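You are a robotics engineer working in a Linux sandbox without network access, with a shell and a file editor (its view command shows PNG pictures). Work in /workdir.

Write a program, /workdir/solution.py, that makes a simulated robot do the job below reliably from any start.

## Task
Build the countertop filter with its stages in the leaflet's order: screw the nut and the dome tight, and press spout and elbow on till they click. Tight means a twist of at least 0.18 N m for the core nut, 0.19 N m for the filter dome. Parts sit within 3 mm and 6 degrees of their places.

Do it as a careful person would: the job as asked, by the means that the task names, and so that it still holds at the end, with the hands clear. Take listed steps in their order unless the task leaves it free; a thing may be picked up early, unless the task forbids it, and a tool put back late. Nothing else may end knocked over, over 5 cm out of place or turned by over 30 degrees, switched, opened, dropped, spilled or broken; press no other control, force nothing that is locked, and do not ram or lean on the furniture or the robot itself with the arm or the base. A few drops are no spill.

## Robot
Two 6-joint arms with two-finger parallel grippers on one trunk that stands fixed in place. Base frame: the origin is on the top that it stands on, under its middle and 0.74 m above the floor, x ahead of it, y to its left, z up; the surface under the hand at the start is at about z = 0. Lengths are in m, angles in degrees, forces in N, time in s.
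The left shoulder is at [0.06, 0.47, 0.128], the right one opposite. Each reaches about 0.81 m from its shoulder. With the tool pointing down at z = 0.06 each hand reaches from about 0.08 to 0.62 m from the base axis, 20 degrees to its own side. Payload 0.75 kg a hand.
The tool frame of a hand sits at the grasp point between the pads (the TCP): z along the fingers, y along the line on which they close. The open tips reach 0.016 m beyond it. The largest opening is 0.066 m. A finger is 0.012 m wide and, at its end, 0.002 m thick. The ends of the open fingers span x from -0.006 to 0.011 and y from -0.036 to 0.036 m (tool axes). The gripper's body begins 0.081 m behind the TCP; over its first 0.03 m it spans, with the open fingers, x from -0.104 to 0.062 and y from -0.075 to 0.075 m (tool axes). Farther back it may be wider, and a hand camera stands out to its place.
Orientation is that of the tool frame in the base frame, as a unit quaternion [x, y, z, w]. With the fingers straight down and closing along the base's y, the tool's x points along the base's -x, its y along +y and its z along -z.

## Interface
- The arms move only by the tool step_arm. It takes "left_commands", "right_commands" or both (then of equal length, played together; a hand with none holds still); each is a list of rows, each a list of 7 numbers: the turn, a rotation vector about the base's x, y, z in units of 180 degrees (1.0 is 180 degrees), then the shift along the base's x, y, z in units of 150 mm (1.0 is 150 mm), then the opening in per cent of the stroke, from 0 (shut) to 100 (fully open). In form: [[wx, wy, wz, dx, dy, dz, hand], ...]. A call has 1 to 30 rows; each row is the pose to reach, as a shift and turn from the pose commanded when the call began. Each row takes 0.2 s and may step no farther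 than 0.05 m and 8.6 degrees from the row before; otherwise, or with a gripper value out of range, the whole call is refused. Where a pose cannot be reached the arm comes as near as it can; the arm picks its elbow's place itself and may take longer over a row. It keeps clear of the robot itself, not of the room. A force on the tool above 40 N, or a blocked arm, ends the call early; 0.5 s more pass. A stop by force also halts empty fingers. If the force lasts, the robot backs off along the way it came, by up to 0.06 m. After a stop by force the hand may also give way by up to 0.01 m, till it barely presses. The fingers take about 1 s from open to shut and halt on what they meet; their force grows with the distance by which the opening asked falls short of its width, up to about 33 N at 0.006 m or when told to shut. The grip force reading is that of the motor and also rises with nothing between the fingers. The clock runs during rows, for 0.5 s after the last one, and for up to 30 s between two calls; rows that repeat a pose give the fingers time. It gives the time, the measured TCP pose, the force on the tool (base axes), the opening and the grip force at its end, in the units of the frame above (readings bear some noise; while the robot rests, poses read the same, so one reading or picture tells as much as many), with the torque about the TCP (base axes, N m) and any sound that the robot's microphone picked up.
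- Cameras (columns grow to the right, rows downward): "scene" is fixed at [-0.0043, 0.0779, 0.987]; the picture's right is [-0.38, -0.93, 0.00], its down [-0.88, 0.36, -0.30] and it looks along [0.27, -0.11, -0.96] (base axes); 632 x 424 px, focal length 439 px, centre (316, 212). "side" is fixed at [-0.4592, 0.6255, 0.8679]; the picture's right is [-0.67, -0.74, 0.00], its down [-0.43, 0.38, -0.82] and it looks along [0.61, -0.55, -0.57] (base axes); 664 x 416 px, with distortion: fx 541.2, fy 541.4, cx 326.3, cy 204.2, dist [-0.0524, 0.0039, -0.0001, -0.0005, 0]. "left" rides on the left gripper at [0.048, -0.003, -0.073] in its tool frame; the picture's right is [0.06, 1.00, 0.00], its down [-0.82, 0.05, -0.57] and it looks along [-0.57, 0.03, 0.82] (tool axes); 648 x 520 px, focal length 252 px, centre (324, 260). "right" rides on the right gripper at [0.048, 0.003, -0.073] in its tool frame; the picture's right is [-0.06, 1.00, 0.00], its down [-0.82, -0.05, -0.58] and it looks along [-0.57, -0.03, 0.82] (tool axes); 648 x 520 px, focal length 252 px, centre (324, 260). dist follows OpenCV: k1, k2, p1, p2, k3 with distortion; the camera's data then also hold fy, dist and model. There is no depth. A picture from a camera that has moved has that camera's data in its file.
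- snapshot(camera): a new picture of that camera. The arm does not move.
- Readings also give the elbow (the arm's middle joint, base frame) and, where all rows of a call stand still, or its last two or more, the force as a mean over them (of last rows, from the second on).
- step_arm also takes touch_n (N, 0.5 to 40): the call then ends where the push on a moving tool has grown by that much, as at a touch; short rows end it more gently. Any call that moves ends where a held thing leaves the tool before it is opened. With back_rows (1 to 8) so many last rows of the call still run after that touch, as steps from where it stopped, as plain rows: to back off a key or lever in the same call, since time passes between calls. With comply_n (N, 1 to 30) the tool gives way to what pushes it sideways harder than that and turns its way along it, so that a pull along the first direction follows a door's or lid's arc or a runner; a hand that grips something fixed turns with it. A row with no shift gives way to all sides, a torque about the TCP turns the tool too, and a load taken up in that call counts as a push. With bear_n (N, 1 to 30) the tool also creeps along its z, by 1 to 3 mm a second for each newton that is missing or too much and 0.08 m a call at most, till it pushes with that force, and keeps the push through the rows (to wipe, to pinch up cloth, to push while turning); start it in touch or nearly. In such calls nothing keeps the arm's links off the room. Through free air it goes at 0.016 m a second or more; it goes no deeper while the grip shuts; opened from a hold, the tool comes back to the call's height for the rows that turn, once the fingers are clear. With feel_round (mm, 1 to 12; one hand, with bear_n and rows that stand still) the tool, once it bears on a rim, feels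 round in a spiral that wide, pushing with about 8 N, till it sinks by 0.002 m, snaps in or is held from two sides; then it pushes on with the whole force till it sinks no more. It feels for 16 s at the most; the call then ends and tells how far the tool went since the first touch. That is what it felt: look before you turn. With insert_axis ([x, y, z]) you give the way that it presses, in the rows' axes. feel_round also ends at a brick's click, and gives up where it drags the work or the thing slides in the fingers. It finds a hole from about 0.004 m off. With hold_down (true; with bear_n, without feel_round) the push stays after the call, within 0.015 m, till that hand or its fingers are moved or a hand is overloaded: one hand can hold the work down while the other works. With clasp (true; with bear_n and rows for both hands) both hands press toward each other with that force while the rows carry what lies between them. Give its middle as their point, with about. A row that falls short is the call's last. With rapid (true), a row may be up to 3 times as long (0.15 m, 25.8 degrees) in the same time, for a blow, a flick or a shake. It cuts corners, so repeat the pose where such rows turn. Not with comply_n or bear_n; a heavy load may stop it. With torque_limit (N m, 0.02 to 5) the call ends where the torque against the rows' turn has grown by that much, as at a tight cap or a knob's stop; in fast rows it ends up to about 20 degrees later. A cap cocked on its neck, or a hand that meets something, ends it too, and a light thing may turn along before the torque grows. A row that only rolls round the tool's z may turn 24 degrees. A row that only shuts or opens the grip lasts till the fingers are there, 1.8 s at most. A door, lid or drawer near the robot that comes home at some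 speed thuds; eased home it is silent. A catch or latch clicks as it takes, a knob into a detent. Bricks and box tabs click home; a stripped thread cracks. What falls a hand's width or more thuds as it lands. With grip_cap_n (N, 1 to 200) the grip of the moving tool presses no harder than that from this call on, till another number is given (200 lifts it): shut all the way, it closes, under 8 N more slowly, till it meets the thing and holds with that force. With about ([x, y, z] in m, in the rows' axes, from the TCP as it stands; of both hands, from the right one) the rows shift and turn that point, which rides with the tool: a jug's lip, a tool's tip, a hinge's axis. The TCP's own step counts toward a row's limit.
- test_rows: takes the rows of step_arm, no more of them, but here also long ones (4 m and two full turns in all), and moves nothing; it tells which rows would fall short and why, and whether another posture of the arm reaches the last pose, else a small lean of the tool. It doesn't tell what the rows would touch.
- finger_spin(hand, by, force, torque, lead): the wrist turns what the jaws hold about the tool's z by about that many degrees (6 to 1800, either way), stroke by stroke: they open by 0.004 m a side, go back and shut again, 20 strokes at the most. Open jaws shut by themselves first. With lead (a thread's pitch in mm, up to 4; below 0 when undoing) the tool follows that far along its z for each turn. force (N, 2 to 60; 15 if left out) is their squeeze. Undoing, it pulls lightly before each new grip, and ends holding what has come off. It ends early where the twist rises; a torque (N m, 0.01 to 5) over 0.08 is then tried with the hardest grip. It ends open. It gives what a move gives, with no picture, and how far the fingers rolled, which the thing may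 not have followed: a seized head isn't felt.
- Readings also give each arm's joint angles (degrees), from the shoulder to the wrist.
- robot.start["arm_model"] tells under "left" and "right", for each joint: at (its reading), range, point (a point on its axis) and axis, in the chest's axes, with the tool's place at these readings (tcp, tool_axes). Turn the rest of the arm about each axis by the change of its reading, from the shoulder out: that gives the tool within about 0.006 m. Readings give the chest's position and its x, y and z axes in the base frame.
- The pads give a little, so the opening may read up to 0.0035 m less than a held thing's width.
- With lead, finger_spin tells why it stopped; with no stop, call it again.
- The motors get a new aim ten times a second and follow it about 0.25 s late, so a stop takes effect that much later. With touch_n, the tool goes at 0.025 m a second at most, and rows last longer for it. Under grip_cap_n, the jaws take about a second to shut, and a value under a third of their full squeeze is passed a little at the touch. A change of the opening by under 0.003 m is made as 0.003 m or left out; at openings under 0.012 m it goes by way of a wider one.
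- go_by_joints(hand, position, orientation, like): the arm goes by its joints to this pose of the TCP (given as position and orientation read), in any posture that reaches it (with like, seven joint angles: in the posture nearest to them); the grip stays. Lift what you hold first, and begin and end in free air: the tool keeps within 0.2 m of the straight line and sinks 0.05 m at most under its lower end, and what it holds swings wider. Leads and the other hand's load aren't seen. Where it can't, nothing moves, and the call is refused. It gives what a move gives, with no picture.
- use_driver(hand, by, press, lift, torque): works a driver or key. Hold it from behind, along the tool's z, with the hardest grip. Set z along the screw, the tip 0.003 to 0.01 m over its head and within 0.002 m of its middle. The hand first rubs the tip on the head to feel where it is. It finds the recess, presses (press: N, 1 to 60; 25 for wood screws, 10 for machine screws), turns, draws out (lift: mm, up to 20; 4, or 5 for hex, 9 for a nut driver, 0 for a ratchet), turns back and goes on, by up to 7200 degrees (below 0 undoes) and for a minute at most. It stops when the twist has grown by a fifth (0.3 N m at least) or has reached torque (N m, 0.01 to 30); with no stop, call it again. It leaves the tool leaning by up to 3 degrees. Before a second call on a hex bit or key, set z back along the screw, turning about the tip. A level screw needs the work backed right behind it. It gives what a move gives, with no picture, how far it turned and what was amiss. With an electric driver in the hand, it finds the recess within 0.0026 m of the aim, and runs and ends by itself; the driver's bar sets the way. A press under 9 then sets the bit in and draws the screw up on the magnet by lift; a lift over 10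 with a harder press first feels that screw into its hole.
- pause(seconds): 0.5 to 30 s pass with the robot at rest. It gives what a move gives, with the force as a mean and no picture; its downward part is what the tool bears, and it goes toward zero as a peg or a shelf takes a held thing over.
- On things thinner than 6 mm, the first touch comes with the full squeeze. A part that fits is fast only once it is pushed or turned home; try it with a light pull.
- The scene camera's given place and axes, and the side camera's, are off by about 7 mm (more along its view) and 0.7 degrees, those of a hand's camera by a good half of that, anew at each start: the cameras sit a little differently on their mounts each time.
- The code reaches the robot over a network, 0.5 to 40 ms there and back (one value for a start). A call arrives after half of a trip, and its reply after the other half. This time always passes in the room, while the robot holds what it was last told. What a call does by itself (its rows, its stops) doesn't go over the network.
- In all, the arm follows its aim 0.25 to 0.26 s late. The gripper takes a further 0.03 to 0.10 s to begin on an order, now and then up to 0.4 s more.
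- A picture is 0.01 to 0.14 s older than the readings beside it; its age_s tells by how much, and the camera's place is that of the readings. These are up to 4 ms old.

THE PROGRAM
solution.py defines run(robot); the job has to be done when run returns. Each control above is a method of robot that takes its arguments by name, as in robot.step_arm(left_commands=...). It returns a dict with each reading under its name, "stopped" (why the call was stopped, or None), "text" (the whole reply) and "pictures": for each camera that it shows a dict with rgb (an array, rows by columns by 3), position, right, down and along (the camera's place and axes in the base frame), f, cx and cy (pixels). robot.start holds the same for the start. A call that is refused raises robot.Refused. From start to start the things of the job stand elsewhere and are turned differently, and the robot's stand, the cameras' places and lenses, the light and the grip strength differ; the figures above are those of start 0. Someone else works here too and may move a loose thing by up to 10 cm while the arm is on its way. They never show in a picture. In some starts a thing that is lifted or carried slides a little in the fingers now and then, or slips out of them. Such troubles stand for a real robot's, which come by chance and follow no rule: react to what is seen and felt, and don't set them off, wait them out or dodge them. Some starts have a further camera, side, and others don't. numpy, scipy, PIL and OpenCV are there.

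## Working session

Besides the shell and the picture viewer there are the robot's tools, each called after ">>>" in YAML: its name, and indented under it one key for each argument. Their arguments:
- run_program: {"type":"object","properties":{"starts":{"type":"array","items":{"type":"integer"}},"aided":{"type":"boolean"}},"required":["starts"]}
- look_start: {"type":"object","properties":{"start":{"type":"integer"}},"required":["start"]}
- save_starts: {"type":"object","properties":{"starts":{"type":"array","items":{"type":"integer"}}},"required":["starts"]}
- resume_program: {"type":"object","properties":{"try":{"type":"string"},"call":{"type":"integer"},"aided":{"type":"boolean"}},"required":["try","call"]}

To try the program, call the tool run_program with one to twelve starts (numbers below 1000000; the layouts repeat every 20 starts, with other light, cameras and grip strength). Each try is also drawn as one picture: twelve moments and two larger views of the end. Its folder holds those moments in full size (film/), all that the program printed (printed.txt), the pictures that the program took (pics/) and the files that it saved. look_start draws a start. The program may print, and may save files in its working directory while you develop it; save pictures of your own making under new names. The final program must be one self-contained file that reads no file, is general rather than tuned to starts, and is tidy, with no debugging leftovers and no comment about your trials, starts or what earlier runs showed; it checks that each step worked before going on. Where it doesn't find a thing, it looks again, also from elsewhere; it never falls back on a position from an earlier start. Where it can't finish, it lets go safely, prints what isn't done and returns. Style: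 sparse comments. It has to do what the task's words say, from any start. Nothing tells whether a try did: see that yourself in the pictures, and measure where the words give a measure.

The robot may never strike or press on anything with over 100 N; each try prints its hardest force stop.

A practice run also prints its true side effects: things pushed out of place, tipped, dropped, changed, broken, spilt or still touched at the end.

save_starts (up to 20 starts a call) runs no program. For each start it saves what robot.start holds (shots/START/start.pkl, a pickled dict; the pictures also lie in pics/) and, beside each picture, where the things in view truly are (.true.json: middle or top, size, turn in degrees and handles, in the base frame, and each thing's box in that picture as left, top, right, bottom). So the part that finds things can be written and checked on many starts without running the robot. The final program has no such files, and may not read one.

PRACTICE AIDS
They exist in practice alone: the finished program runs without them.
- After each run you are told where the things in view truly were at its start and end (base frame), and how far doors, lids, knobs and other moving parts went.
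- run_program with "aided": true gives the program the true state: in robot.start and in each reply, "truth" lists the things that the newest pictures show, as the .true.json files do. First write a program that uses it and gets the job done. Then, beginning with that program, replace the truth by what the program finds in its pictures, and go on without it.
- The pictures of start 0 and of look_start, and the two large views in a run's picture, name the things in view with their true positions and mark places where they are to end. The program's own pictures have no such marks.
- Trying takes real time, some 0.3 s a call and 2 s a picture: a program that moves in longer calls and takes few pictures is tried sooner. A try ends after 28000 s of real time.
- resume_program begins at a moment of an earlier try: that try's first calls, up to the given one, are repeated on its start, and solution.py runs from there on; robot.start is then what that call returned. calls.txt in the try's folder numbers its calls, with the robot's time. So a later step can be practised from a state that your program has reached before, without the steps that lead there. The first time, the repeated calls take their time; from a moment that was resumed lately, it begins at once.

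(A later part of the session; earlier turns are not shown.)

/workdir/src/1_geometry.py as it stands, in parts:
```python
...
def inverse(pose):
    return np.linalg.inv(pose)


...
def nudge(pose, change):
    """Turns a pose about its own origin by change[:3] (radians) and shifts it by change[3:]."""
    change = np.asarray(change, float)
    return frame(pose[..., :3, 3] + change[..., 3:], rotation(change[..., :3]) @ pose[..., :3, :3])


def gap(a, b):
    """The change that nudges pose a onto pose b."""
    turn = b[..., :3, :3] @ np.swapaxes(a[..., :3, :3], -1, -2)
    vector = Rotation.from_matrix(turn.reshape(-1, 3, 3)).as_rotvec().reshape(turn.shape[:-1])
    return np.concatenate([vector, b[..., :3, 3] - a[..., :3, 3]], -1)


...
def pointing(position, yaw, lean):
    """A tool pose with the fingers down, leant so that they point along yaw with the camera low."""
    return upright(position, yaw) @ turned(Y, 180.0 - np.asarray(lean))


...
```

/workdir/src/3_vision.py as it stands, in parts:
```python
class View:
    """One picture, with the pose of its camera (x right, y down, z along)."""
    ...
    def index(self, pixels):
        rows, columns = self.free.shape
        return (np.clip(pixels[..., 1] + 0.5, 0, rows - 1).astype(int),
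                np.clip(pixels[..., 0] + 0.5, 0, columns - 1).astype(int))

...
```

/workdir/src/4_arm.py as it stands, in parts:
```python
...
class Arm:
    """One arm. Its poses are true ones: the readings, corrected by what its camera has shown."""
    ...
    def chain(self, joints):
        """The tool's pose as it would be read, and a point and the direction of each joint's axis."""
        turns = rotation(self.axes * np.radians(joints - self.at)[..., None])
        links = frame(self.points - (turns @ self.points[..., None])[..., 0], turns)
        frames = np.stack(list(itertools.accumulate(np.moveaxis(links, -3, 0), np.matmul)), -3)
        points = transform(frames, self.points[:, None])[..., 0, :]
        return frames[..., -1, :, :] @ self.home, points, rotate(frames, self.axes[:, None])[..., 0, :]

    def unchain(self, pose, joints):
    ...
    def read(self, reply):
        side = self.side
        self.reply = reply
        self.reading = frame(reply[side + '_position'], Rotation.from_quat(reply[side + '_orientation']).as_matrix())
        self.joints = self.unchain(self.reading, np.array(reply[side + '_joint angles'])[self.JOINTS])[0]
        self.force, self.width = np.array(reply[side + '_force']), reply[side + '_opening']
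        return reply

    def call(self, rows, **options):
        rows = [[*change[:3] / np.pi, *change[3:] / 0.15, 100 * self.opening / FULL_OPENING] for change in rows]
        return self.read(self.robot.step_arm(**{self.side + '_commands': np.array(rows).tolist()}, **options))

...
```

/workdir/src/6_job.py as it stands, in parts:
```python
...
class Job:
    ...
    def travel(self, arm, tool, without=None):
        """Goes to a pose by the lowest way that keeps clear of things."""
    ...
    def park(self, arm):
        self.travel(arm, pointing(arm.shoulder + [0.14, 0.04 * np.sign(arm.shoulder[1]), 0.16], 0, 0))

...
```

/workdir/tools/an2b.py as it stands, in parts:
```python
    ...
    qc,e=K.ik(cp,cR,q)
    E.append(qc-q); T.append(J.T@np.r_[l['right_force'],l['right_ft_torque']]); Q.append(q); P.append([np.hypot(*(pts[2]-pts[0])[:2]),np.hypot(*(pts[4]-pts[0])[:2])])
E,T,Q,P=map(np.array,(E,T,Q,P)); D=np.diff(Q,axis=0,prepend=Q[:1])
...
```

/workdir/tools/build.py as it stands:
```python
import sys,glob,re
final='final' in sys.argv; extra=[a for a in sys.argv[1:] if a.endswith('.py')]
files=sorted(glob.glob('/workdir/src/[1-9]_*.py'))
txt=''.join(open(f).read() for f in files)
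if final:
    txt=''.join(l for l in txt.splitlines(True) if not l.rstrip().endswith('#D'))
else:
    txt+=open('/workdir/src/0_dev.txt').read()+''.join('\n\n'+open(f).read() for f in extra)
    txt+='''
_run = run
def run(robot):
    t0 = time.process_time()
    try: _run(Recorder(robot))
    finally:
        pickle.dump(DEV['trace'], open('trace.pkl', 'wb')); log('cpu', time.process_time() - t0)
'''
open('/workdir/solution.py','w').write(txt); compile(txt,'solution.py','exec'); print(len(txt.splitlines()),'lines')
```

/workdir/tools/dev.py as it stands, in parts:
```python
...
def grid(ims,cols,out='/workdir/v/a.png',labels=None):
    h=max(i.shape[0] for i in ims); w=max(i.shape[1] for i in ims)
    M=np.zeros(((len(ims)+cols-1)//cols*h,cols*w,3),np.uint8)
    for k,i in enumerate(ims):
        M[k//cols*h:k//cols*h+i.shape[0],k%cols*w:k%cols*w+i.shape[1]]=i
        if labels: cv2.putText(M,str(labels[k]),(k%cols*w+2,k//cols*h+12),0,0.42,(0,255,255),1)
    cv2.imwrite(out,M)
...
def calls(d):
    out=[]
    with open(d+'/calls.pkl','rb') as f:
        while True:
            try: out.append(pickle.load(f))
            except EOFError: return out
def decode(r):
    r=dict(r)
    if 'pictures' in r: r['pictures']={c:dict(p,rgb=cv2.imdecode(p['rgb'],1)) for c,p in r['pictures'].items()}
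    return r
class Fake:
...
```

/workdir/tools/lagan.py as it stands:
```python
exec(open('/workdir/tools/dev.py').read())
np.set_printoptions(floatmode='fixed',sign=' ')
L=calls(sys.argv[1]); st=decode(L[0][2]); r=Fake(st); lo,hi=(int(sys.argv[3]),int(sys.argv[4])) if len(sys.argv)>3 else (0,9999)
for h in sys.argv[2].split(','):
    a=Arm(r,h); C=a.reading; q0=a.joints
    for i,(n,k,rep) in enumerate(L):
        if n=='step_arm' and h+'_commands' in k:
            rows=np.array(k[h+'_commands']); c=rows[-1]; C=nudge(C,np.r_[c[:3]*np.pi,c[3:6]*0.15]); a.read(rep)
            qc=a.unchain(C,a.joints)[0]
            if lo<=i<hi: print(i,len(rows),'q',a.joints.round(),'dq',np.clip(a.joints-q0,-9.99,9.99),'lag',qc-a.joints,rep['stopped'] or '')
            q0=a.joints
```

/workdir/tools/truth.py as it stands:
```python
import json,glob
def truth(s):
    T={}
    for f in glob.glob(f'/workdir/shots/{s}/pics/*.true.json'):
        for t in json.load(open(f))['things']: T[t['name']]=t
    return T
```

View /workdir/v/a.png

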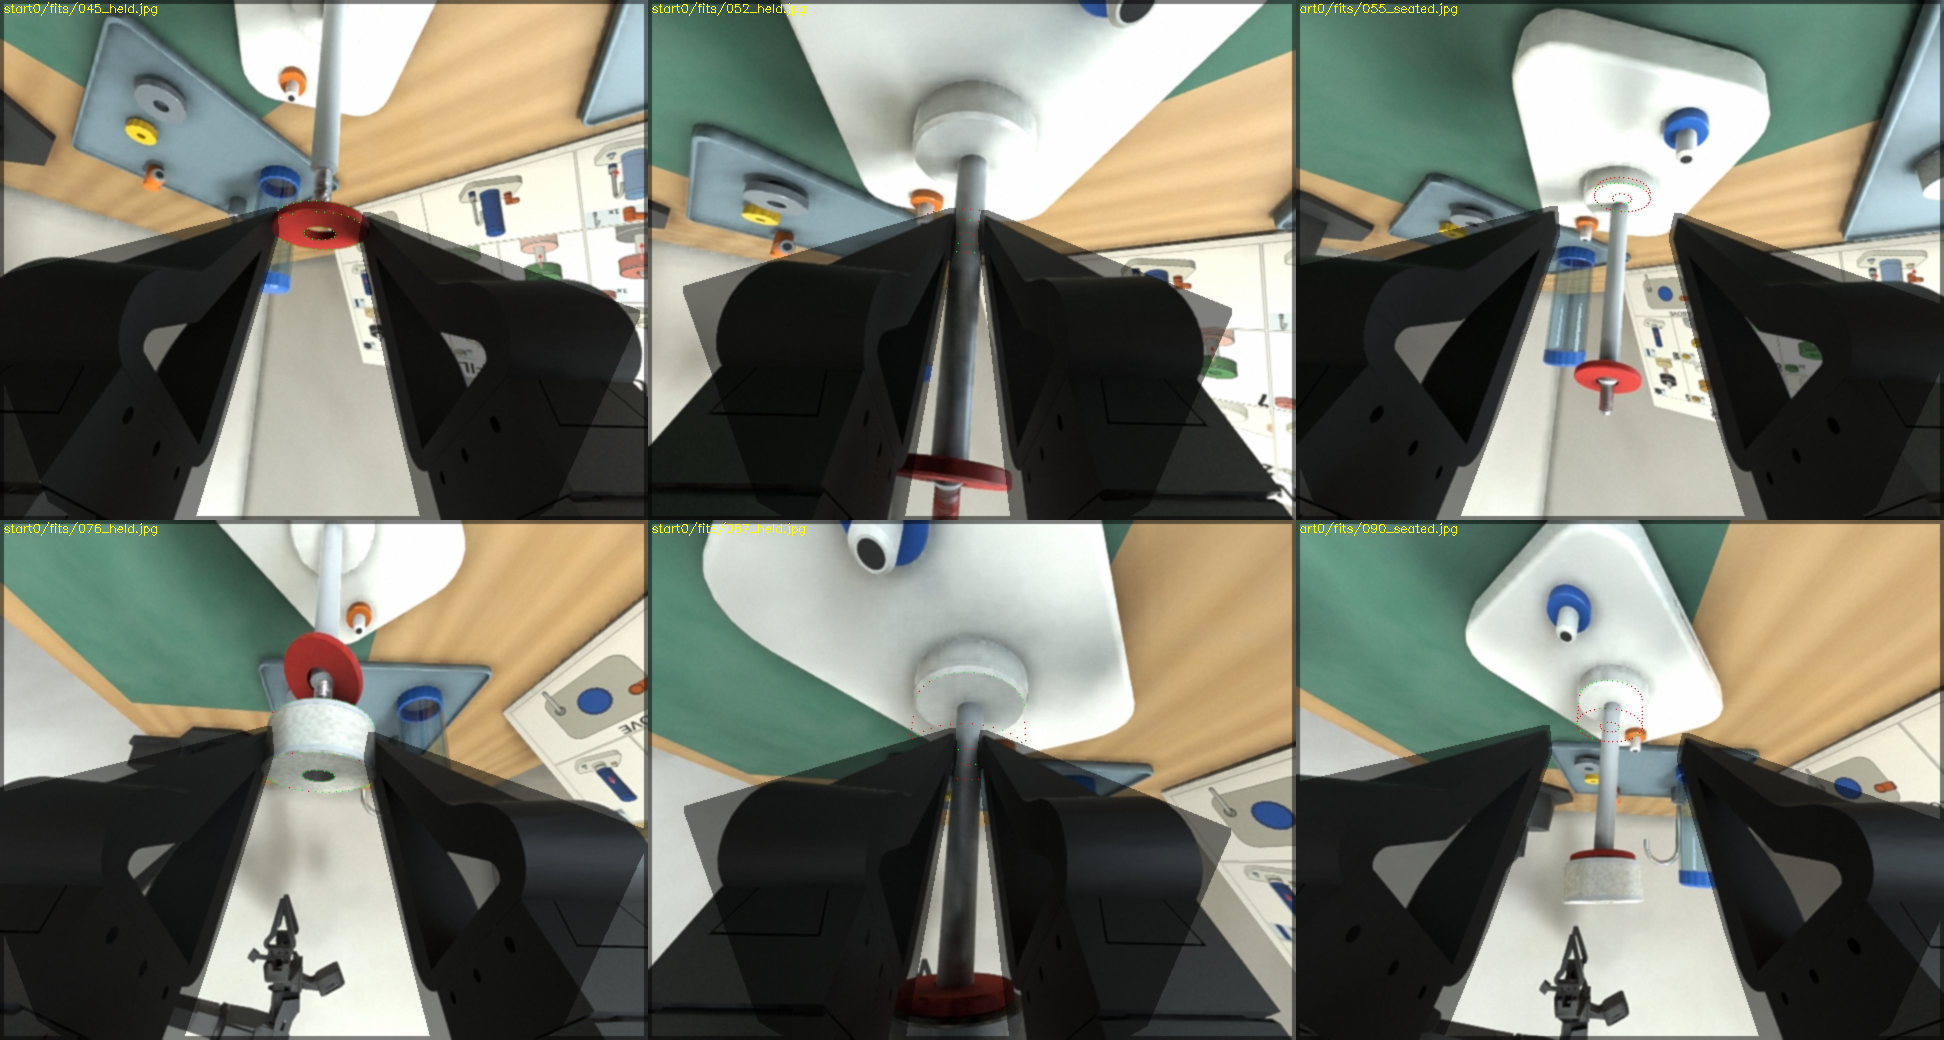

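View /workdir/runs/007_start0/film.png

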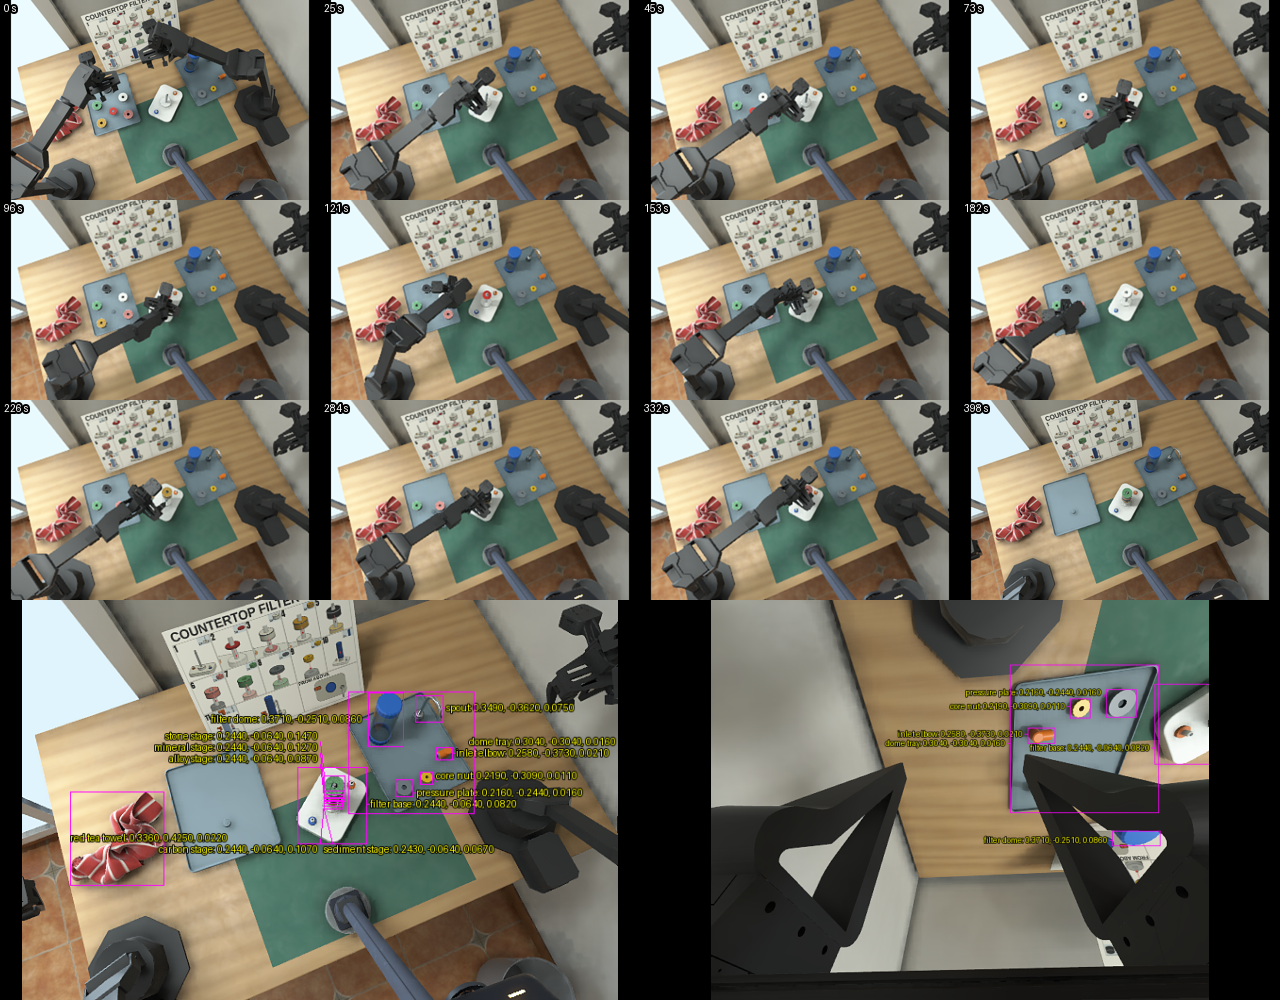

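```bash
cd /workdir; cat > tools/stiff.py <<'E'
exec(open('/workdir/tools/dev.py').read())
L=calls(sys.argv[1]); st=decode(L[0][2]); h=sys.argv[2]; a=Arm(Fake(st),h); C=a.reading; D=[];prev=None
for i,(n,k,rep) in enumerate(L):
    if n=='step_arm' and h+'_commands' in k:
        c=np.array(k[h+'_commands'])[-1]; C=nudge(C,np.r_[c[:3]*np.pi,c[3:6]*0.15]); a.read(rep)
        if rep['stopped']: C=a.reading; prev=None; print(i,rep['stopped'],a.force); continue
        p,pts,ax=a.chain(a.joints); J=np.c_[ax,np.cross(ax,p[:3,3]-pts)]
        tau=J@np.r_[rep[h+'_ft_torque'],a.force]; lag=a.unchain(C,a.joints)[0]-a.joints
        if prev is not None and np.abs(a.joints-prev[2]).max()<12: D.append((lag-prev[0],tau-prev[1],i))
        prev=lag,tau,a.joints
l=np.array([d[0] for d in D]); t=np.array([d[1] for d in D])
import matplotlib; matplotlib.use('Agg'); import matplotlib.pyplot as plt
f,ax=plt.subplots(2,3,figsize=(13,7))
for j in range(6):
    k=(l[:,j]*t[:,j]).sum()/(l[:,j]**2).sum(); ax.flat[j].plot(l[:,j],t[:,j],'.'); ax.flat[j].set_title('j%d k=%.3f Nm/deg'%(j+1,k))
plt.tight_layout(); plt.savefig('v/a.png',dpi=80)
E
python3 tools/stiff.py runs/007_start0 left
```

```text
49 stopped in row 6 (left hand): the held thing left the tool; the commanded pose is now the measured one [-1.4  2.1  1.3]
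50 stopped in row 9 (left hand): the held thing left the tool; the commanded pose is now the measured one [1.6 2.3 0.5]
84 stopped in row 11 (left hand): the held thing left the tool; the commanded pose is now the measured one [-0.2  3.5 -0.2]
86 stopped in row 9 (left hand): the held thing left the tool; the commanded pose is now the measured one [-0.5  2.   0.1]
123 stopped in row 13 (left hand): the force on the tool passed its limit at 41 N (the readings are from after the stop); the commanded pose is now the measured one [-1.1  4.4 -0.6]
125 stopped in row 3 (left hand): the force on the tool passed its limit at 41 N (the readings are from after the stop); the commanded pose is now the measured one [-2.1  8.2  0.6]Traceback (most recent call last):
  File "/workdir/tools/stiff.py", line 12, in <module>
    import matplotlib; matplotlib.use('Agg'); import matplotlib.pyplot as plt
    ^^^^^^^^^^^^^^^^^
ModuleNotFoundError: No module named 'matplotlib'
```

View /workdir/v/a.png

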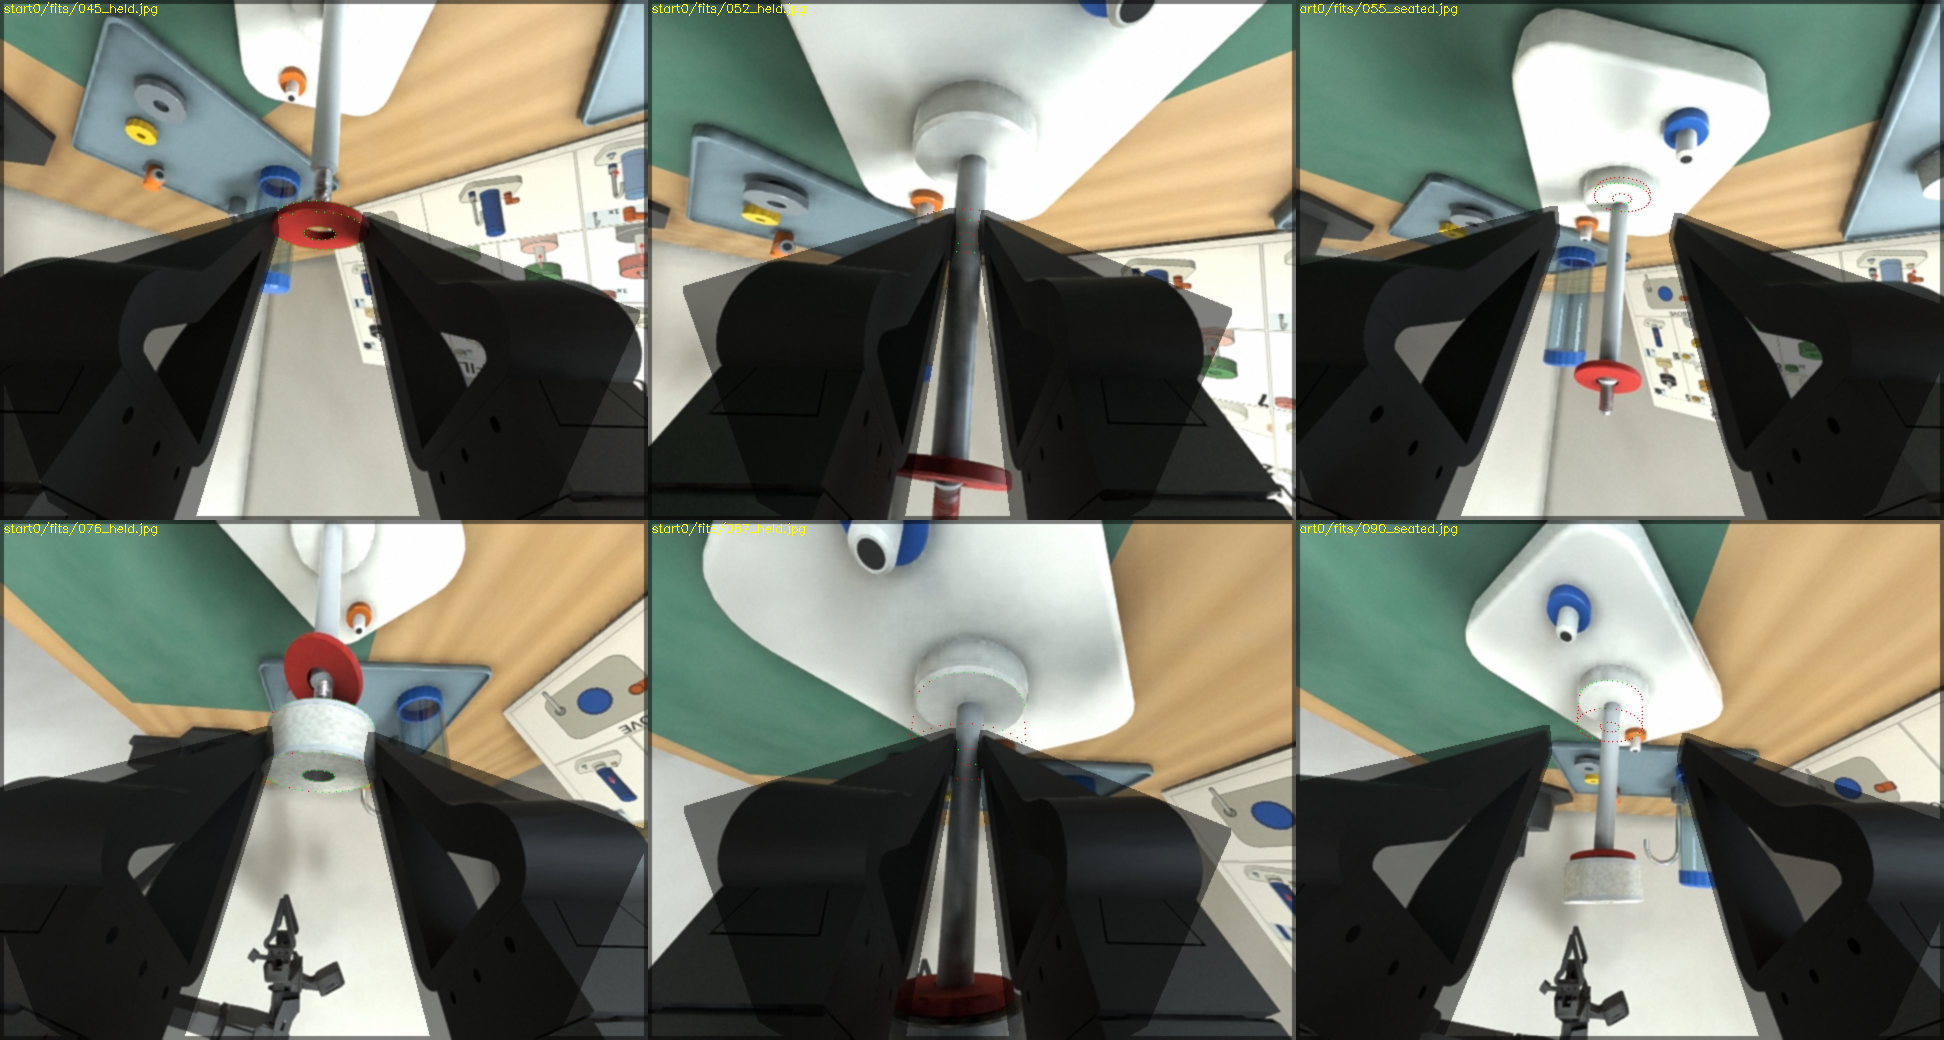

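```bash
cd /workdir; cat >> tools/dev.py <<'E'
def scatter(series,title='',size=(400,300)):
    im=np.full((size[1],size[0],3),255,np.uint8); X_=np.concatenate([s[0] for s in series]); Y_=np.concatenate([s[1] for s in series])
    x0,x1,y0,y1=X_.min(),X_.max(),Y_.min(),Y_.max(); f=lambda x,y:(int(10+(x-x0)/(x1-x0+1e-9)*(size[0]-20)),int(size[1]-10-(y-y0)/(y1-y0+1e-9)*(size[1]-40)))
    cv2.line(im,f(0,y0),f(0,y1),(200,200,200)); cv2.line(im,f(x0,0),f(x1,0),(200,200,200))
    for s,c in zip(series,[(200,0,0),(0,0,220),(0,150,0),(0,150,200),(150,0,150)]):
        for x,y in zip(*s): cv2.circle(im,f(x,y),2,c,-1)
    cv2.putText(im,'%s x[%.2f,%.2f] y[%.2f,%.2f]'%(title,x0,x1,y0,y1),(2,14),0,0.42,(0,0,0),1); return im
E
python3 - <<'E'
s=open('/workdir/tools/stiff.py').read()
s=s[:s.index('import matplotlib')]+'''ims=[]
for j in range(6):
    k=(l[:,j]*t[:,j]).sum()/(l[:,j]**2).sum(); ims.append(scatter([(l[:,j],t[:,j])],'j%d k=%.3f'%(j+1,k)))
grid(ims,3)
'''
open('/workdir/tools/stiff.py','w').write(s)
E
python3 tools/stiff.py runs/007_start0 left >/dev/null;  python3 tools/lagan.py runs/007_start0 left 49 86 | cut -c1-140| sed 's/\.00//g'
```

```text
49 10 q [ 79  22  87 -31  45  58] dq [ 0.10  2.13  3.07 -0.44 -3.01  1.98] lag [-0.65  1.79  0.20 -1 -0.30  1.48] stopp
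50 9 q [ 79  24  90 -36  40  63] dq [-0.12  1.86  2.82 -4.87 -4.90  5.06] lag [-0.80  2.78 -0.07 -0.86 -0.14  1.94] stoppe
51 11 q [ 78  26  92 -41  36  69] dq [-0.24  2.01  1.55 -5.09 -4.04  5.89] lag [-0.72  4.85  0  0.15  0.16  1.77] 
53 3 q [ 78  27  92 -40  36  69] dq [ 0  1.12  0.63  0.91 -0.17  0.36] lag [-0.72  3.73 -0.63 -0.76  0.33  1.41] 
54 9 q [ 84  17 102 -42  39  74] dq [ 5.75 -9.99  9.65 -1.97  3.67  5.49] lag [-0.68  2.16  0.72 -0.92 -0.48  2.02] 
56 3 q [ 84  17 102 -42  40  75] dq [ 0.05  0.01 -0.01 -0.08  0.19  0.28] lag [-0.73  2.15  0.73 -0.84 -0.67  1.74] 
57 28 q [ 61  38  64 -26 104 130] dq [-9.99  9.99 -9.99  9.99  9.99  9.99] lag [-2.75  1.25  3.12  3.24 -5.09  1.24] 
59 3 q [ 62  39  71 -24  95 136] dq [ 0.54  0.96  7.53  2.17 -9.19  5.44] lag [-2.22  2.42  1.46  2.97 -4.57  0.20] 
61 4 q [ 62  40  71 -24  94 136] dq [-0.16  1.59 -0.62  0.21 -0.66  0.07] lag [-2.82  2.35  0.76  2.88 -4.69  0.28] 
62 5 q [ 62  42  72 -24  92 137] dq [-0.02  1.82  0.91  0.06 -2.01  1.16] lag [-2.81  2.63  1.15  2.70 -4.73  0.15] 
63 3 q [ 62  42  72 -24  92 137] dq [ 0.04 -0.04  0.08 -0.02 -0.35  0.22] lag [-2.17  2.60  0.16  2.71 -4.62 -0.04] 
64 3 q [ 62  42  71 -24  92 137] dq [ 0.08  0.27 -0.42  0.07  0.10  0.28] lag [-2.25  2.33  0.58  2.63 -4.72 -0.31] 
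65 6 q [ 62  40  70 -24  96 136] dq [ 0.01 -2.22 -1.70 -0.13  3.80 -1.81] lag [-2.27  0.30  1.36  2.87 -4.70 -0.16] 
67 19 q [61 26 66 -4 90 59] dq [-0.18 -9.99 -3.24  9.99 -5.76 -9.99] lag [-1.32  0.94  2.58  0.53 -2.01 -1.40] 
68 19 q [ 62  12  86  24  55 -37] dq [ 0.43 -9.99  9.99  9.99 -9.99 -9.99] lag [ 0.39 -0.87  4.91 -2.83 -5.36  0.04] 
70 7 q [ 65  18  79  21  52 -33] dq [ 3.24  6.45 -6.52 -3.47 -2.92  3.86] lag [ 0.45  0.58  3.52 -3.16 -5.03  1.28] 
71 3 q [ 65  18  79  21  52 -33] dq [-0.05  0.19 -0.43  0.37  0.36  0.08] lag [ 0.50  0.44  3.61 -3.17 -4.78  1.43] 
72 3 q [ 65  18  79  21  52 -33] dq [ 0.05 -0.05  0.19  0.04 -0.23  0.31] lag [ 0.45 -1  4.61 -3.39 -4.96  1.39] 
73 3 q [ 65  18  78  21  53 -33] dq [-0.04 -0.06 -0.79 -0.12  0.65 -0.15] lag [ 0.49 -1.11  4.44 -3.37 -5.38  1.21] 
74 3 q [ 65  18  79  21  52 -33] dq [ 0.04 -0.06  0.79 -0.08 -0.80  0.06] lag [ 0.45 -0.94  4.88 -3.32 -5.15  1.22] 
77 3 q [ 65  18  80  21  51 -33] dq [ 0.07 -0.06  0.57  0.13 -0.62  0.24] lag [ 0.38 -0.88  4.40 -3.11 -4.58  0.88] 
78 3 q [ 65  18  79  22  52 -34] dq [-0.70  0.27 -0.51  0.78  0.94 -1.06] lag [ 0.22  0.43  3.66 -3.66 -4.83  1.37] 
79 3 q [ 65  18  79  20  52 -32] dq [ 0.60 -0.01 -0.40 -1.39 -0.13  1.21] lag [ 0.45 -1.12  4.19 -3.20 -5.10  1.02] 
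80 3 q [ 65  18  79  21  52 -33] dq [-0 -0.09  0.34  0.84 -0.32 -0.71] lag [ 0.07 -1.08  4.78 -3.12 -4.93  0.97] 
81 3 q [ 65  18  79  21  52 -33] dq [ 0.01 -0.14  0.24 -0 -0.02  0.17] lag [-0.07 -0.98  4.56 -3.11 -4.59  0.78] 
82 5 q [ 65  19  81  22  50 -35] dq [-0.31  0.54  1.37  1.04 -1.62 -1.81] lag [ 0.10  0.60  4.39 -3.58 -5.14  1.67] 
83 8 q [ 65  18  83  24  46 -36] dq [ 0.02 -0.58  2.79  1.35 -4.13 -1.25] lag [ 0.59  2.50  4.62 -4 -5.22  1.85] 
84 12 q [ 65  22  88  25  42 -38] dq [ 0.27  4.34  4.63  1.15 -4.36 -2.40] lag [ 0.48  2.26  2.84 -3.47 -5.46  1.65] stopp
85 6 q [ 65  22  90  28  37 -42] dq [-0.34  0.01  1.47  3.34 -4.55 -3.88] lag [ 0.36  3.56  3.14 -3.21 -5.77  1.44] 
```

View /workdir/v/a.png

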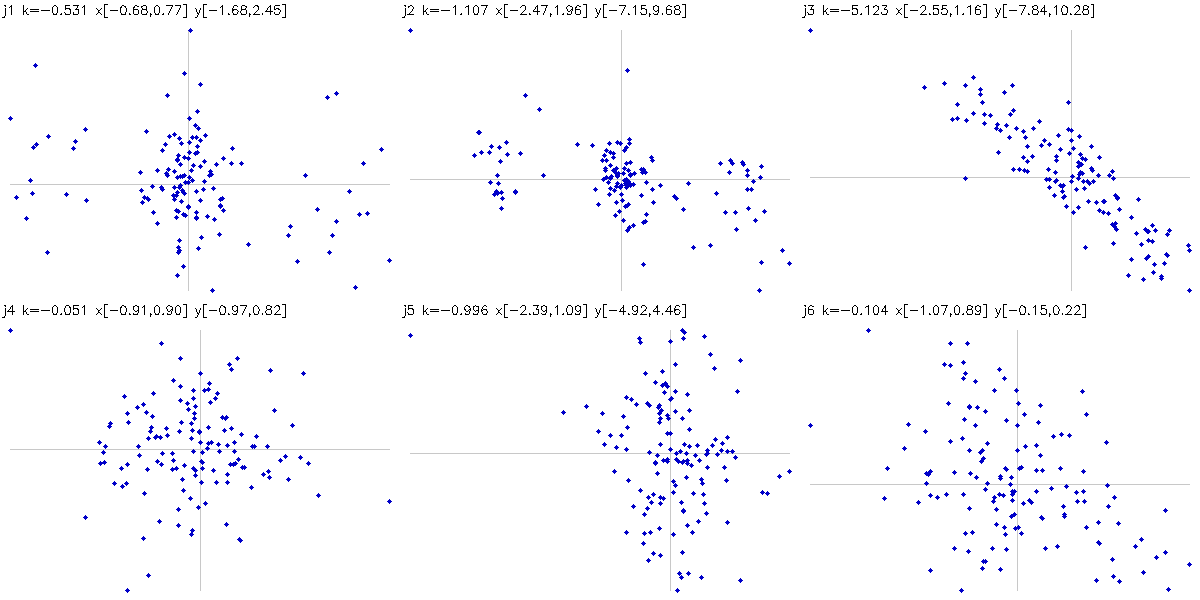

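```bash
cd /workdir; cat > tools/stiff.py <<'E'
exec(open('/workdir/tools/dev.py').read())
np.set_printoptions(floatmode='fixed',sign=' ')
L=calls(sys.argv[1]); st=decode(L[0][2]); h=sys.argv[2]; a=Arm(Fake(st),h); C=a.reading; prev=None
for i,(n,k,rep) in enumerate(L):
    if n=='step_arm' and h+'_commands' in k:
        c=np.array(k[h+'_commands'])[-1]; C=nudge(C,np.r_[c[:3]*np.pi,c[3:6]*0.15]); a.read(rep)
        if rep['stopped']: C=a.reading
        p,pts,ax=a.chain(a.joints); J=np.c_[ax,np.cross(ax,p[:3,3]-pts)]
        W=np.r_[rep[h+'_ft_torque'],a.force]; lag=a.unchain(C,a.joints)[0]-a.joints
        if prev is not None and not rep['stopped'] and (a.force[2]>11 or prev[1][5]>11):
            print(i,'F',W[3:],'M',W[:3],'dtau',J@(W-prev[1]),'dlag',lag-prev[0],'dq',(a.joints-prev[2]).round(1))
        prev=lag,W,a.joints
E
python3 tools/stiff.py runs/007_start0 left | sed 's/  */ /g'
```

```text
51 F [ 0.00 1.00 12.90] M [ 0.24 -0.01 0.01] dtau [ 1.10 -6.67 -4.60 -0.66 -0.86 -0.07] dlag [ 0.09 1.75 0.65 0.84 0.06 0.03] dq [-0.20 2.00 1.50 -5.10 -4.00 5.90]
53 F [-0.80 1.30 2.60] M [-0.09 -0.01 -0.04] dtau [ 0.41 5.36 3.51 0.79 0.22 0.11] dlag [-0.00 -1.12 -0.63 -0.91 0.17 -0.36] dq [ 0.00 1.10 0.60 0.90 -0.20 0.40]
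83 F [ 0.50 2.60 16.20] M [ 0.18 -0.02 -0.02] dtau [-0.40 -7.12 -3.84 0.36 -0.36 -0.02] dlag [ 0.49 1.60 0.64 -0.36 -0.15 -0.03] dq [ 0.00 -0.60 2.80 1.30 -4.10 -1.30]
122 F [ 2.20 -3.80 16.50] M [ 0.12 -0.04 -0.07] dtau [-0.29 -5.31 -4.32 -0.06 -1.38 -0.02] dlag [-0.17 1.62 0.76 0.18 0.83 -0.36] dq [ 0.20 -0.20 2.80 -0.40 -4.80 0.50]
124 F [-5.20 13.30 34.60] M [ 0.21 -0.18 0.08] dtau [ 0.34 -20.12 -12.36 0.07 -3.02 0.02] dlag [ 0.12 5.05 2.47 -0.00 0.63 0.21] dq [-0.40 -0.30 2.30 0.80 -6.40 -0.50]
164 F [-0.10 -2.70 18.10] M [ 0.16 0.01 0.06] dtau [ 0.12 -5.40 -3.11 0.08 -0.62 0.06] dlag [-0.03 1.96 0.43 -0.24 1.09 0.46] dq [-0.00 -0.60 3.10 0.40 -5.10 -1.00]
165 F [ 0.50 -7.50 18.60] M [-0.02 -0.20 -0.01] dtau [ 0.65 -0.49 -1.64 -0.01 -1.05 -0.14] dlag [-0.03 0.36 0.45 -0.18 0.51 0.41] dq [-0.00 3.80 2.70 0.00 -4.30 -0.10]
166 F [ 2.80 -13.00 20.00] M [-0.32 -0.23 0.01] dtau [-0.22 -1.14 -2.44 0.06 -1.42 0.05] dlag [-0.17 0.64 0.37 0.32 0.89 -0.58] dq [ 0.10 0.90 2.20 -0.30 -3.60 0.80]
168 F [ 0.00 -0.60 3.50] M [-0.15 -0.03 0.00] dtau [-0.82 9.85 10.13 -0.18 4.01 0.06] dlag [ 0.38 -2.47 -2.55 -0.13 -2.39 0.23] dq [-0.40 2.50 2.50 0.10 2.40 -0.20]
205 F [ 0.80 -5.90 11.90] M [ 0.06 0.21 -0.02] dtau [-0.02 -4.27 -3.16 0.26 -0.85 0.13] dlag [-0.03 0.83 0.41 -0.34 0.14 0.33] dq [ 0.00 1.30 2.70 0.10 -4.10 0.30]
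207 F [ 0.30 -1.40 3.30] M [-0.10 0.00 -0.03] dtau [-0.56 4.54 4.31 -0.31 1.44 -0.09] dlag [ 0.10 -0.95 -0.59 0.56 -0.99 -0.25] dq [-0.10 1.00 0.60 -0.60 1.00 0.20]
236 F [ 1.30 0.30 13.20] M [ 0.20 0.13 -0.06] dtau [-0.45 -4.23 -2.04 -0.10 -0.12 -0.09] dlag [ 0.03 1.03 0.07 -0.46 0.59 0.61] dq [-0.00 -0.60 1.70 0.20 -2.70 -0.20]
238 F [-0.50 0.00 0.30] M [ 0.08 0.08 0.06] dtau [ 0.88 7.06 5.21 0.17 1.44 0.09] dlag [ 0.04 0.07 -0.02 -0.43 -0.11 0.11] dq [-0.00 -0.10 0.00 0.40 0.10 -0.10]
```

```bash
cd /workdir; cat > exp/id1.py <<'E'
def run(robot):
    job = Job(robot); out = {}
    for side, yaw in (('left', -65), ('right', 60)):
        arm = job.arms[side]
        other = job.arms['right' if side == 'left' else 'left']; job.park(other)
        job.travel(arm, pointing(np.array([0.28, -0.02, 0.22]), yaw, 35 if side == 'left' else 5))
        arm.call(np.zeros((2, 6)))
        q0 = arm.joints.copy(); cur = np.zeros(6); rec = []
        def go(seq, tag):
            nonlocal cur
            rows = gap(arm.chain(q0 + cur)[0], arm.chain(q0 + np.array(seq))[0]); arm.call(rows); cur = np.array(seq[-1])
            rec.append((tag, cur.copy(), arm.joints - q0))
        one = np.array([1, 1, -1, 1, 1, 1.])
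        for v in np.r_[np.arange(0.25, 1.6, 0.25), np.arange(1.25, -1.6, -0.25), np.arange(-1.25, 1.6, 0.25)]: go([v * one], 'step')
        rng = np.random.default_rng(0)
        for k in range(14):
            t = rng.uniform(-1.5, 1.5, 6); go(list(np.linspace(cur, t, 6)[1:]), 'ramp')
        for k in range(10):
            t = rng.uniform(-1, 1, 6); amp = np.array([0.6, 1.2, 0.9, 0.4, 0.4, 0.5])
            go([t + amp * a for a in (1, 1, -.85, -.85, .7, .7, -.55, -.55, .4, .4, -.25, -.25, 0)], 'dither')
        for k in range(10):
            t = rng.uniform(-1, 1, 6); amp = np.array([0.6, 1.2, 0.9, 0.4, 0.4, 0.5])
            go([t + amp * (-1) ** i * (1 - i / 12) for i in range(13)], 'dither2')
        out[side] = rec
    pickle.dump(out, open('id.pkl', 'wb'))
E
python3 tools/build.py exp/id1.py
```

```text
974 lines
```

>>> run_program:
  starts: [1]

```text
start 1: the program ran to its end; ended at 233 s after 134 calls; force stops 0; side effects: none; picture: runs/008_start1/film.png
truly, at the start (base frame, m): filter base middle [0.337, -0.115, 0.082], turned -154.0 degrees; core seal middle [0.285, 0.145, 0.014], turned 90.0 degrees; sediment stage middle [0.335, 0.08, 0.014], turned 90.0 degrees; alloy stage middle [0.245, 0.21, 0.014], turned 90.0 degrees; carbon stage middle [0.405, 0.145, 0.014], turned 90.0 degrees; mineral stage middle [0.245, 0.08, 0.014], turned 90.0 degrees; stone stage middle [0.335, 0.21, 0.014], turned 90.0 degrees; pressure plate middle [0.23, -0.3, 0.016], turned 95.0 degrees; core nut middle [0.236, -0.365, 0.011], turned -85.0 degrees; filter dome middle [0.385, -0.3, 0.086], turned -85.0 degrees; spout middle [0.368, -0.413, 0.075], turned -84.0 degrees; inlet elbow middle [0.277, -0.427, 0.021], turned -85.0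 degrees; stage tray middle [0.33, 0.145, 0.007], turned -90.0 degrees; countertop filter leaflet middle [0.587, -0.102, 0.133], turned -91.0 degrees; dome tray middle [0.32, -0.357, 0.016], turned -85.0 degrees; red tea towel middle [0.336, 0.375, 0.022], its own corners [[0.376, 0.357, 0.001], [0.431, 0.288, 0.044], [0.276, 0.351, 0.001], [0.336, 0.492, 0.001]], 21% lying open
truly, at the end (base frame, m): filter base middle [0.337, -0.115, 0.082], turned -154.0 degrees; core seal middle [0.285, 0.145, 0.014], turned 90.0 degrees; sediment stage middle [0.335, 0.08, 0.014], turned 90.0 degrees; alloy stage middle [0.245, 0.21, 0.014], turned 90.0 degrees; carbon stage middle [0.405, 0.145, 0.014], turned 90.0 degrees; mineral stage middle [0.245, 0.08, 0.014], turned 90.0 degrees; stone stage middle [0.335, 0.21, 0.014], turned 90.0 degrees; pressure plate middle [0.23, -0.3, 0.016], turned 95.0 degrees; core nut middle [0.236, -0.365, 0.011], turned -85.0 degrees; filter dome middle [0.385, -0.3, 0.086], turned -85.0 degrees; spout middle [0.368, -0.413, 0.075], turned -84.0 degrees; inlet elbow middle [0.277, -0.427, 0.021], turned -85.0 degrees; stage tray middle [0.33, 0.145, 0.007], turned -90.0 degrees; red tea towel middle [0.336, 0.375, 0.022], its own corners [[0.376, 0.357, 0.001], [0.431, 0.288, 0.044], [0.276, 0.351, 0.001], [0.336, 0.492, 0.001]], 21% lying open; countertop filter leaflet middle [0.587, -0.102, 0.133], turned -91.0 degrees; dome tray middle [0.32, -0.357, 0.016], turned -85.0 degrees
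```

```bash
cd /workdir; cat > tools/t5.py <<'E'
exec(open('/workdir/tools/dev.py').read())
O=pickle.load(open(sorted(glob.glob('runs/*/id.pkl'))[-1],'rb')); ims=[]
for side,rec in O.items():
    for j in range(6):
        S=[]
        for tag in('step','ramp','dither','dither2'):
            idx=[i for i,r in enumerate(rec) if r[0]==tag]
            c=np.array([rec[i][1][j] for i in idx]); q=np.array([rec[i][2][j] for i in idx]); S.append((c,q))
            if 'dith' in tag: print(side,j+1,tag,'%.2f +- %.2f'%((c-q).mean(),(c-q).std()),end=' | ')
        print(); ims.append(scatter(S,f'{side} j{j+1}',(320,300)))
        R=[(rec[i][1][j]-rec[i][2][j],rec[i][2][j]-rec[i-1][2][j]) for i in range(1,len(rec)) if rec[i][0]=='ramp']
        print('    ramp lag up',np.array([a for a,b in R if b>0.15]),'down',np.array([a for a,b in R if b<-0.15]))
grid(ims,6)
E
python3 tools/t5.py
```

```text
left 1 dither -0.30 +- 0.15 | left 1 dither2 -0.32 +- 0.16 | 
    ramp lag up [-0.05  0.03  0.06  0.02  0.  ] down [-0.59 -0.6  -0.43]
left 2 dither 0.60 +- 0.19 | left 2 dither2 0.45 +- 0.29 | 
    ramp lag up [1.26 1.08] down [-0.39 -0.24 -0.07 -0.17]
left 3 dither -0.30 +- 0.23 | left 3 dither2 -0.12 +- 0.25 | 
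    ramp lag up [ 0.13  0.01  0.5   0.16 -0.12  0.37] down [-0.18 -0.22 -0.68 -0.46 -0.63 -0.48]
left 4 dither 0.06 +- 0.23 | left 4 dither2 -0.03 +- 0.15 | 
    ramp lag up [ 0.35  0.42  0.08  0.11 -0.04] down [-0.15 -0.39 -0.05 -0.15 -0.14 -0.55 -0.03]
left 5 dither 0.23 +- 0.24 | left 5 dither2 0.03 +- 0.17 | 
    ramp lag up [-0.25  0.38 -0.1   0.14  0.  ] down [ 0.19 -0.44  0.45 -0.36  0.27  0.52]
left 6 dither 0.30 +- 0.21 | left 6 dither2 0.37 +- 0.25 | 
    ramp lag up [0.81 0.64 0.17 0.33 0.19 1.13 0.49 0.25] down [ 0.17 -0.07  0.18  0.7   0.02]
right 1 dither -0.11 +- 0.10 | right 1 dither2 -0.02 +- 0.19 | 
    ramp lag up [0.2  0.34 0.29 0.35 0.5 ] down [-0.35 -0.26 -0.37 -0.23 -0.15]
right 2 dither -0.55 +- 0.21 | right 2 dither2 -0.39 +- 0.35 | 
    ramp lag up [0.53 0.23 0.31] down [-1.36 -1.3  -1.29 -0.81]
right 3 dither 0.26 +- 0.47 | right 3 dither2 0.01 +- 0.32 | 
    ramp lag up [ 0.53  0.56  0.07 -0.07  0.44  0.09  0.38] down [ 0.19 -0.08 -0.09 -0.29  0.03 -0.52]
right 4 dither 0.18 +- 0.10 | right 4 dither2 0.19 +- 0.14 | 
    ramp lag up [ 0.42  0.45  0.13  0.3   0.52 -0.01] down [ 0.09 -0.08  0.16  0.06  0.   -0.19  0.17 -0.2 ]
right 5 dither 0.11 +- 0.31 | right 5 dither2 0.14 +- 0.20 | 
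    ramp lag up [-0.04 -0.02  0.11 -0.08] down [ 0.   -0.23  0.28 -0.02  0.41 -0.02 -0.27  0.16  0.02]
right 6 dither -0.13 +- 0.20 | right 6 dither2 -0.11 +- 0.14 | 
    ramp lag up [ 0.42  0.18 -0.01  0.22  0.22  0.4   0.09] down [ 0.02 -0.48 -0.2  -0.19 -0.31]
```

View /workdir/v/a.png

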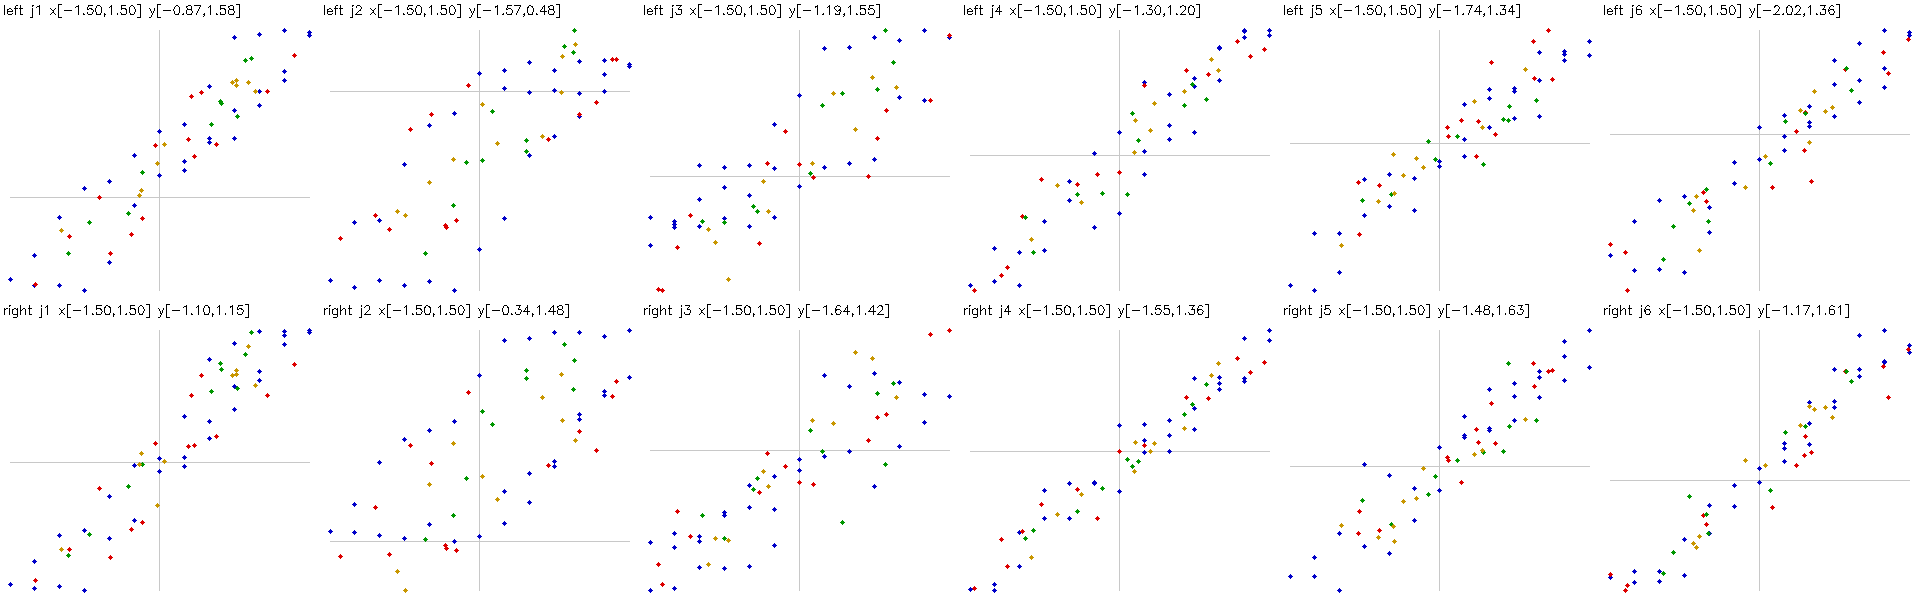

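```bash
cd /workdir; cat > tools/t6.py <<'E'
exec(open('/workdir/tools/dev.py').read())
np.set_printoptions(floatmode='fixed',sign=' ')
L=calls('runs/008_start1'); st=decode(L[0][2])
for h in('left','right'):
    a=Arm(Fake(st),h); D=[];G=[]
    for i,(n,k,rep) in enumerate(L):
        if n=='step_arm' and h+'_commands' in k and len(k[h+'_commands'])<15:
            a.read(rep); qj=np.array(rep[h+'_joint angles'])[a.JOINTS]; D.append(a.joints-qj); g=gap(a.chain(qj)[0],a.reading); G.append(np.r_[np.degrees(g[:3]),1000*g[3:]])
    print(h,'ik-joint mean',np.mean(D,0),'sd',np.std(D,0),'pose sd',np.std(G,0))
L=calls('runs/007_start0'); st=decode(L[0][2]); a=Arm(Fake(st),'left'); G=[];G2=[]
for i,(n,k,rep) in enumerate(L):
    if n=='step_arm': a.read(rep)
    if n=='snapshot' and 'left' in rep['pictures']:
        T=View(decode(rep)['pictures']['left']).place@inverse(a.given_mount); g=gap(a.reading,T); G.append(np.r_[np.degrees(g[:3]),1000*g[3:]])
        g=gap(a.chain(np.array(a.reply['left_joint angles'])[a.JOINTS])[0],T); G2.append(np.r_[np.degrees(g[:3]),1000*g[3:]])
print('picture vs reading',np.mean(G,0),np.std(G,0)); print('picture vs joints',np.mean(G2,0),np.std(G2,0))
E
python3 tools/t6.py
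```

```text
left ik-joint mean [-0.01 -0.00  0.01  0.00 -0.00 -0.02] sd [ 0.04  0.04  0.07  0.08  0.07  0.09] pose sd [ 0.05  0.05  0.06  0.27  0.18  0.34]
right ik-joint mean [-0.01  0.00 -0.03  0.02  0.04 -0.01] sd [ 0.04  0.07  0.10  0.06  0.09  0.06] pose sd [ 0.07  0.06  0.06  0.29  0.18  0.34]
picture vs reading [-0.01  0.05 -0.01  0.14 -0.14  0.14] [ 0.11  0.09  0.04  0.39  0.38  0.19]
picture vs joints [-0.02  0.04 -0.01  0.22 -0.22  0.07] [ 0.11  0.09  0.05  0.47  0.40  0.35]
```

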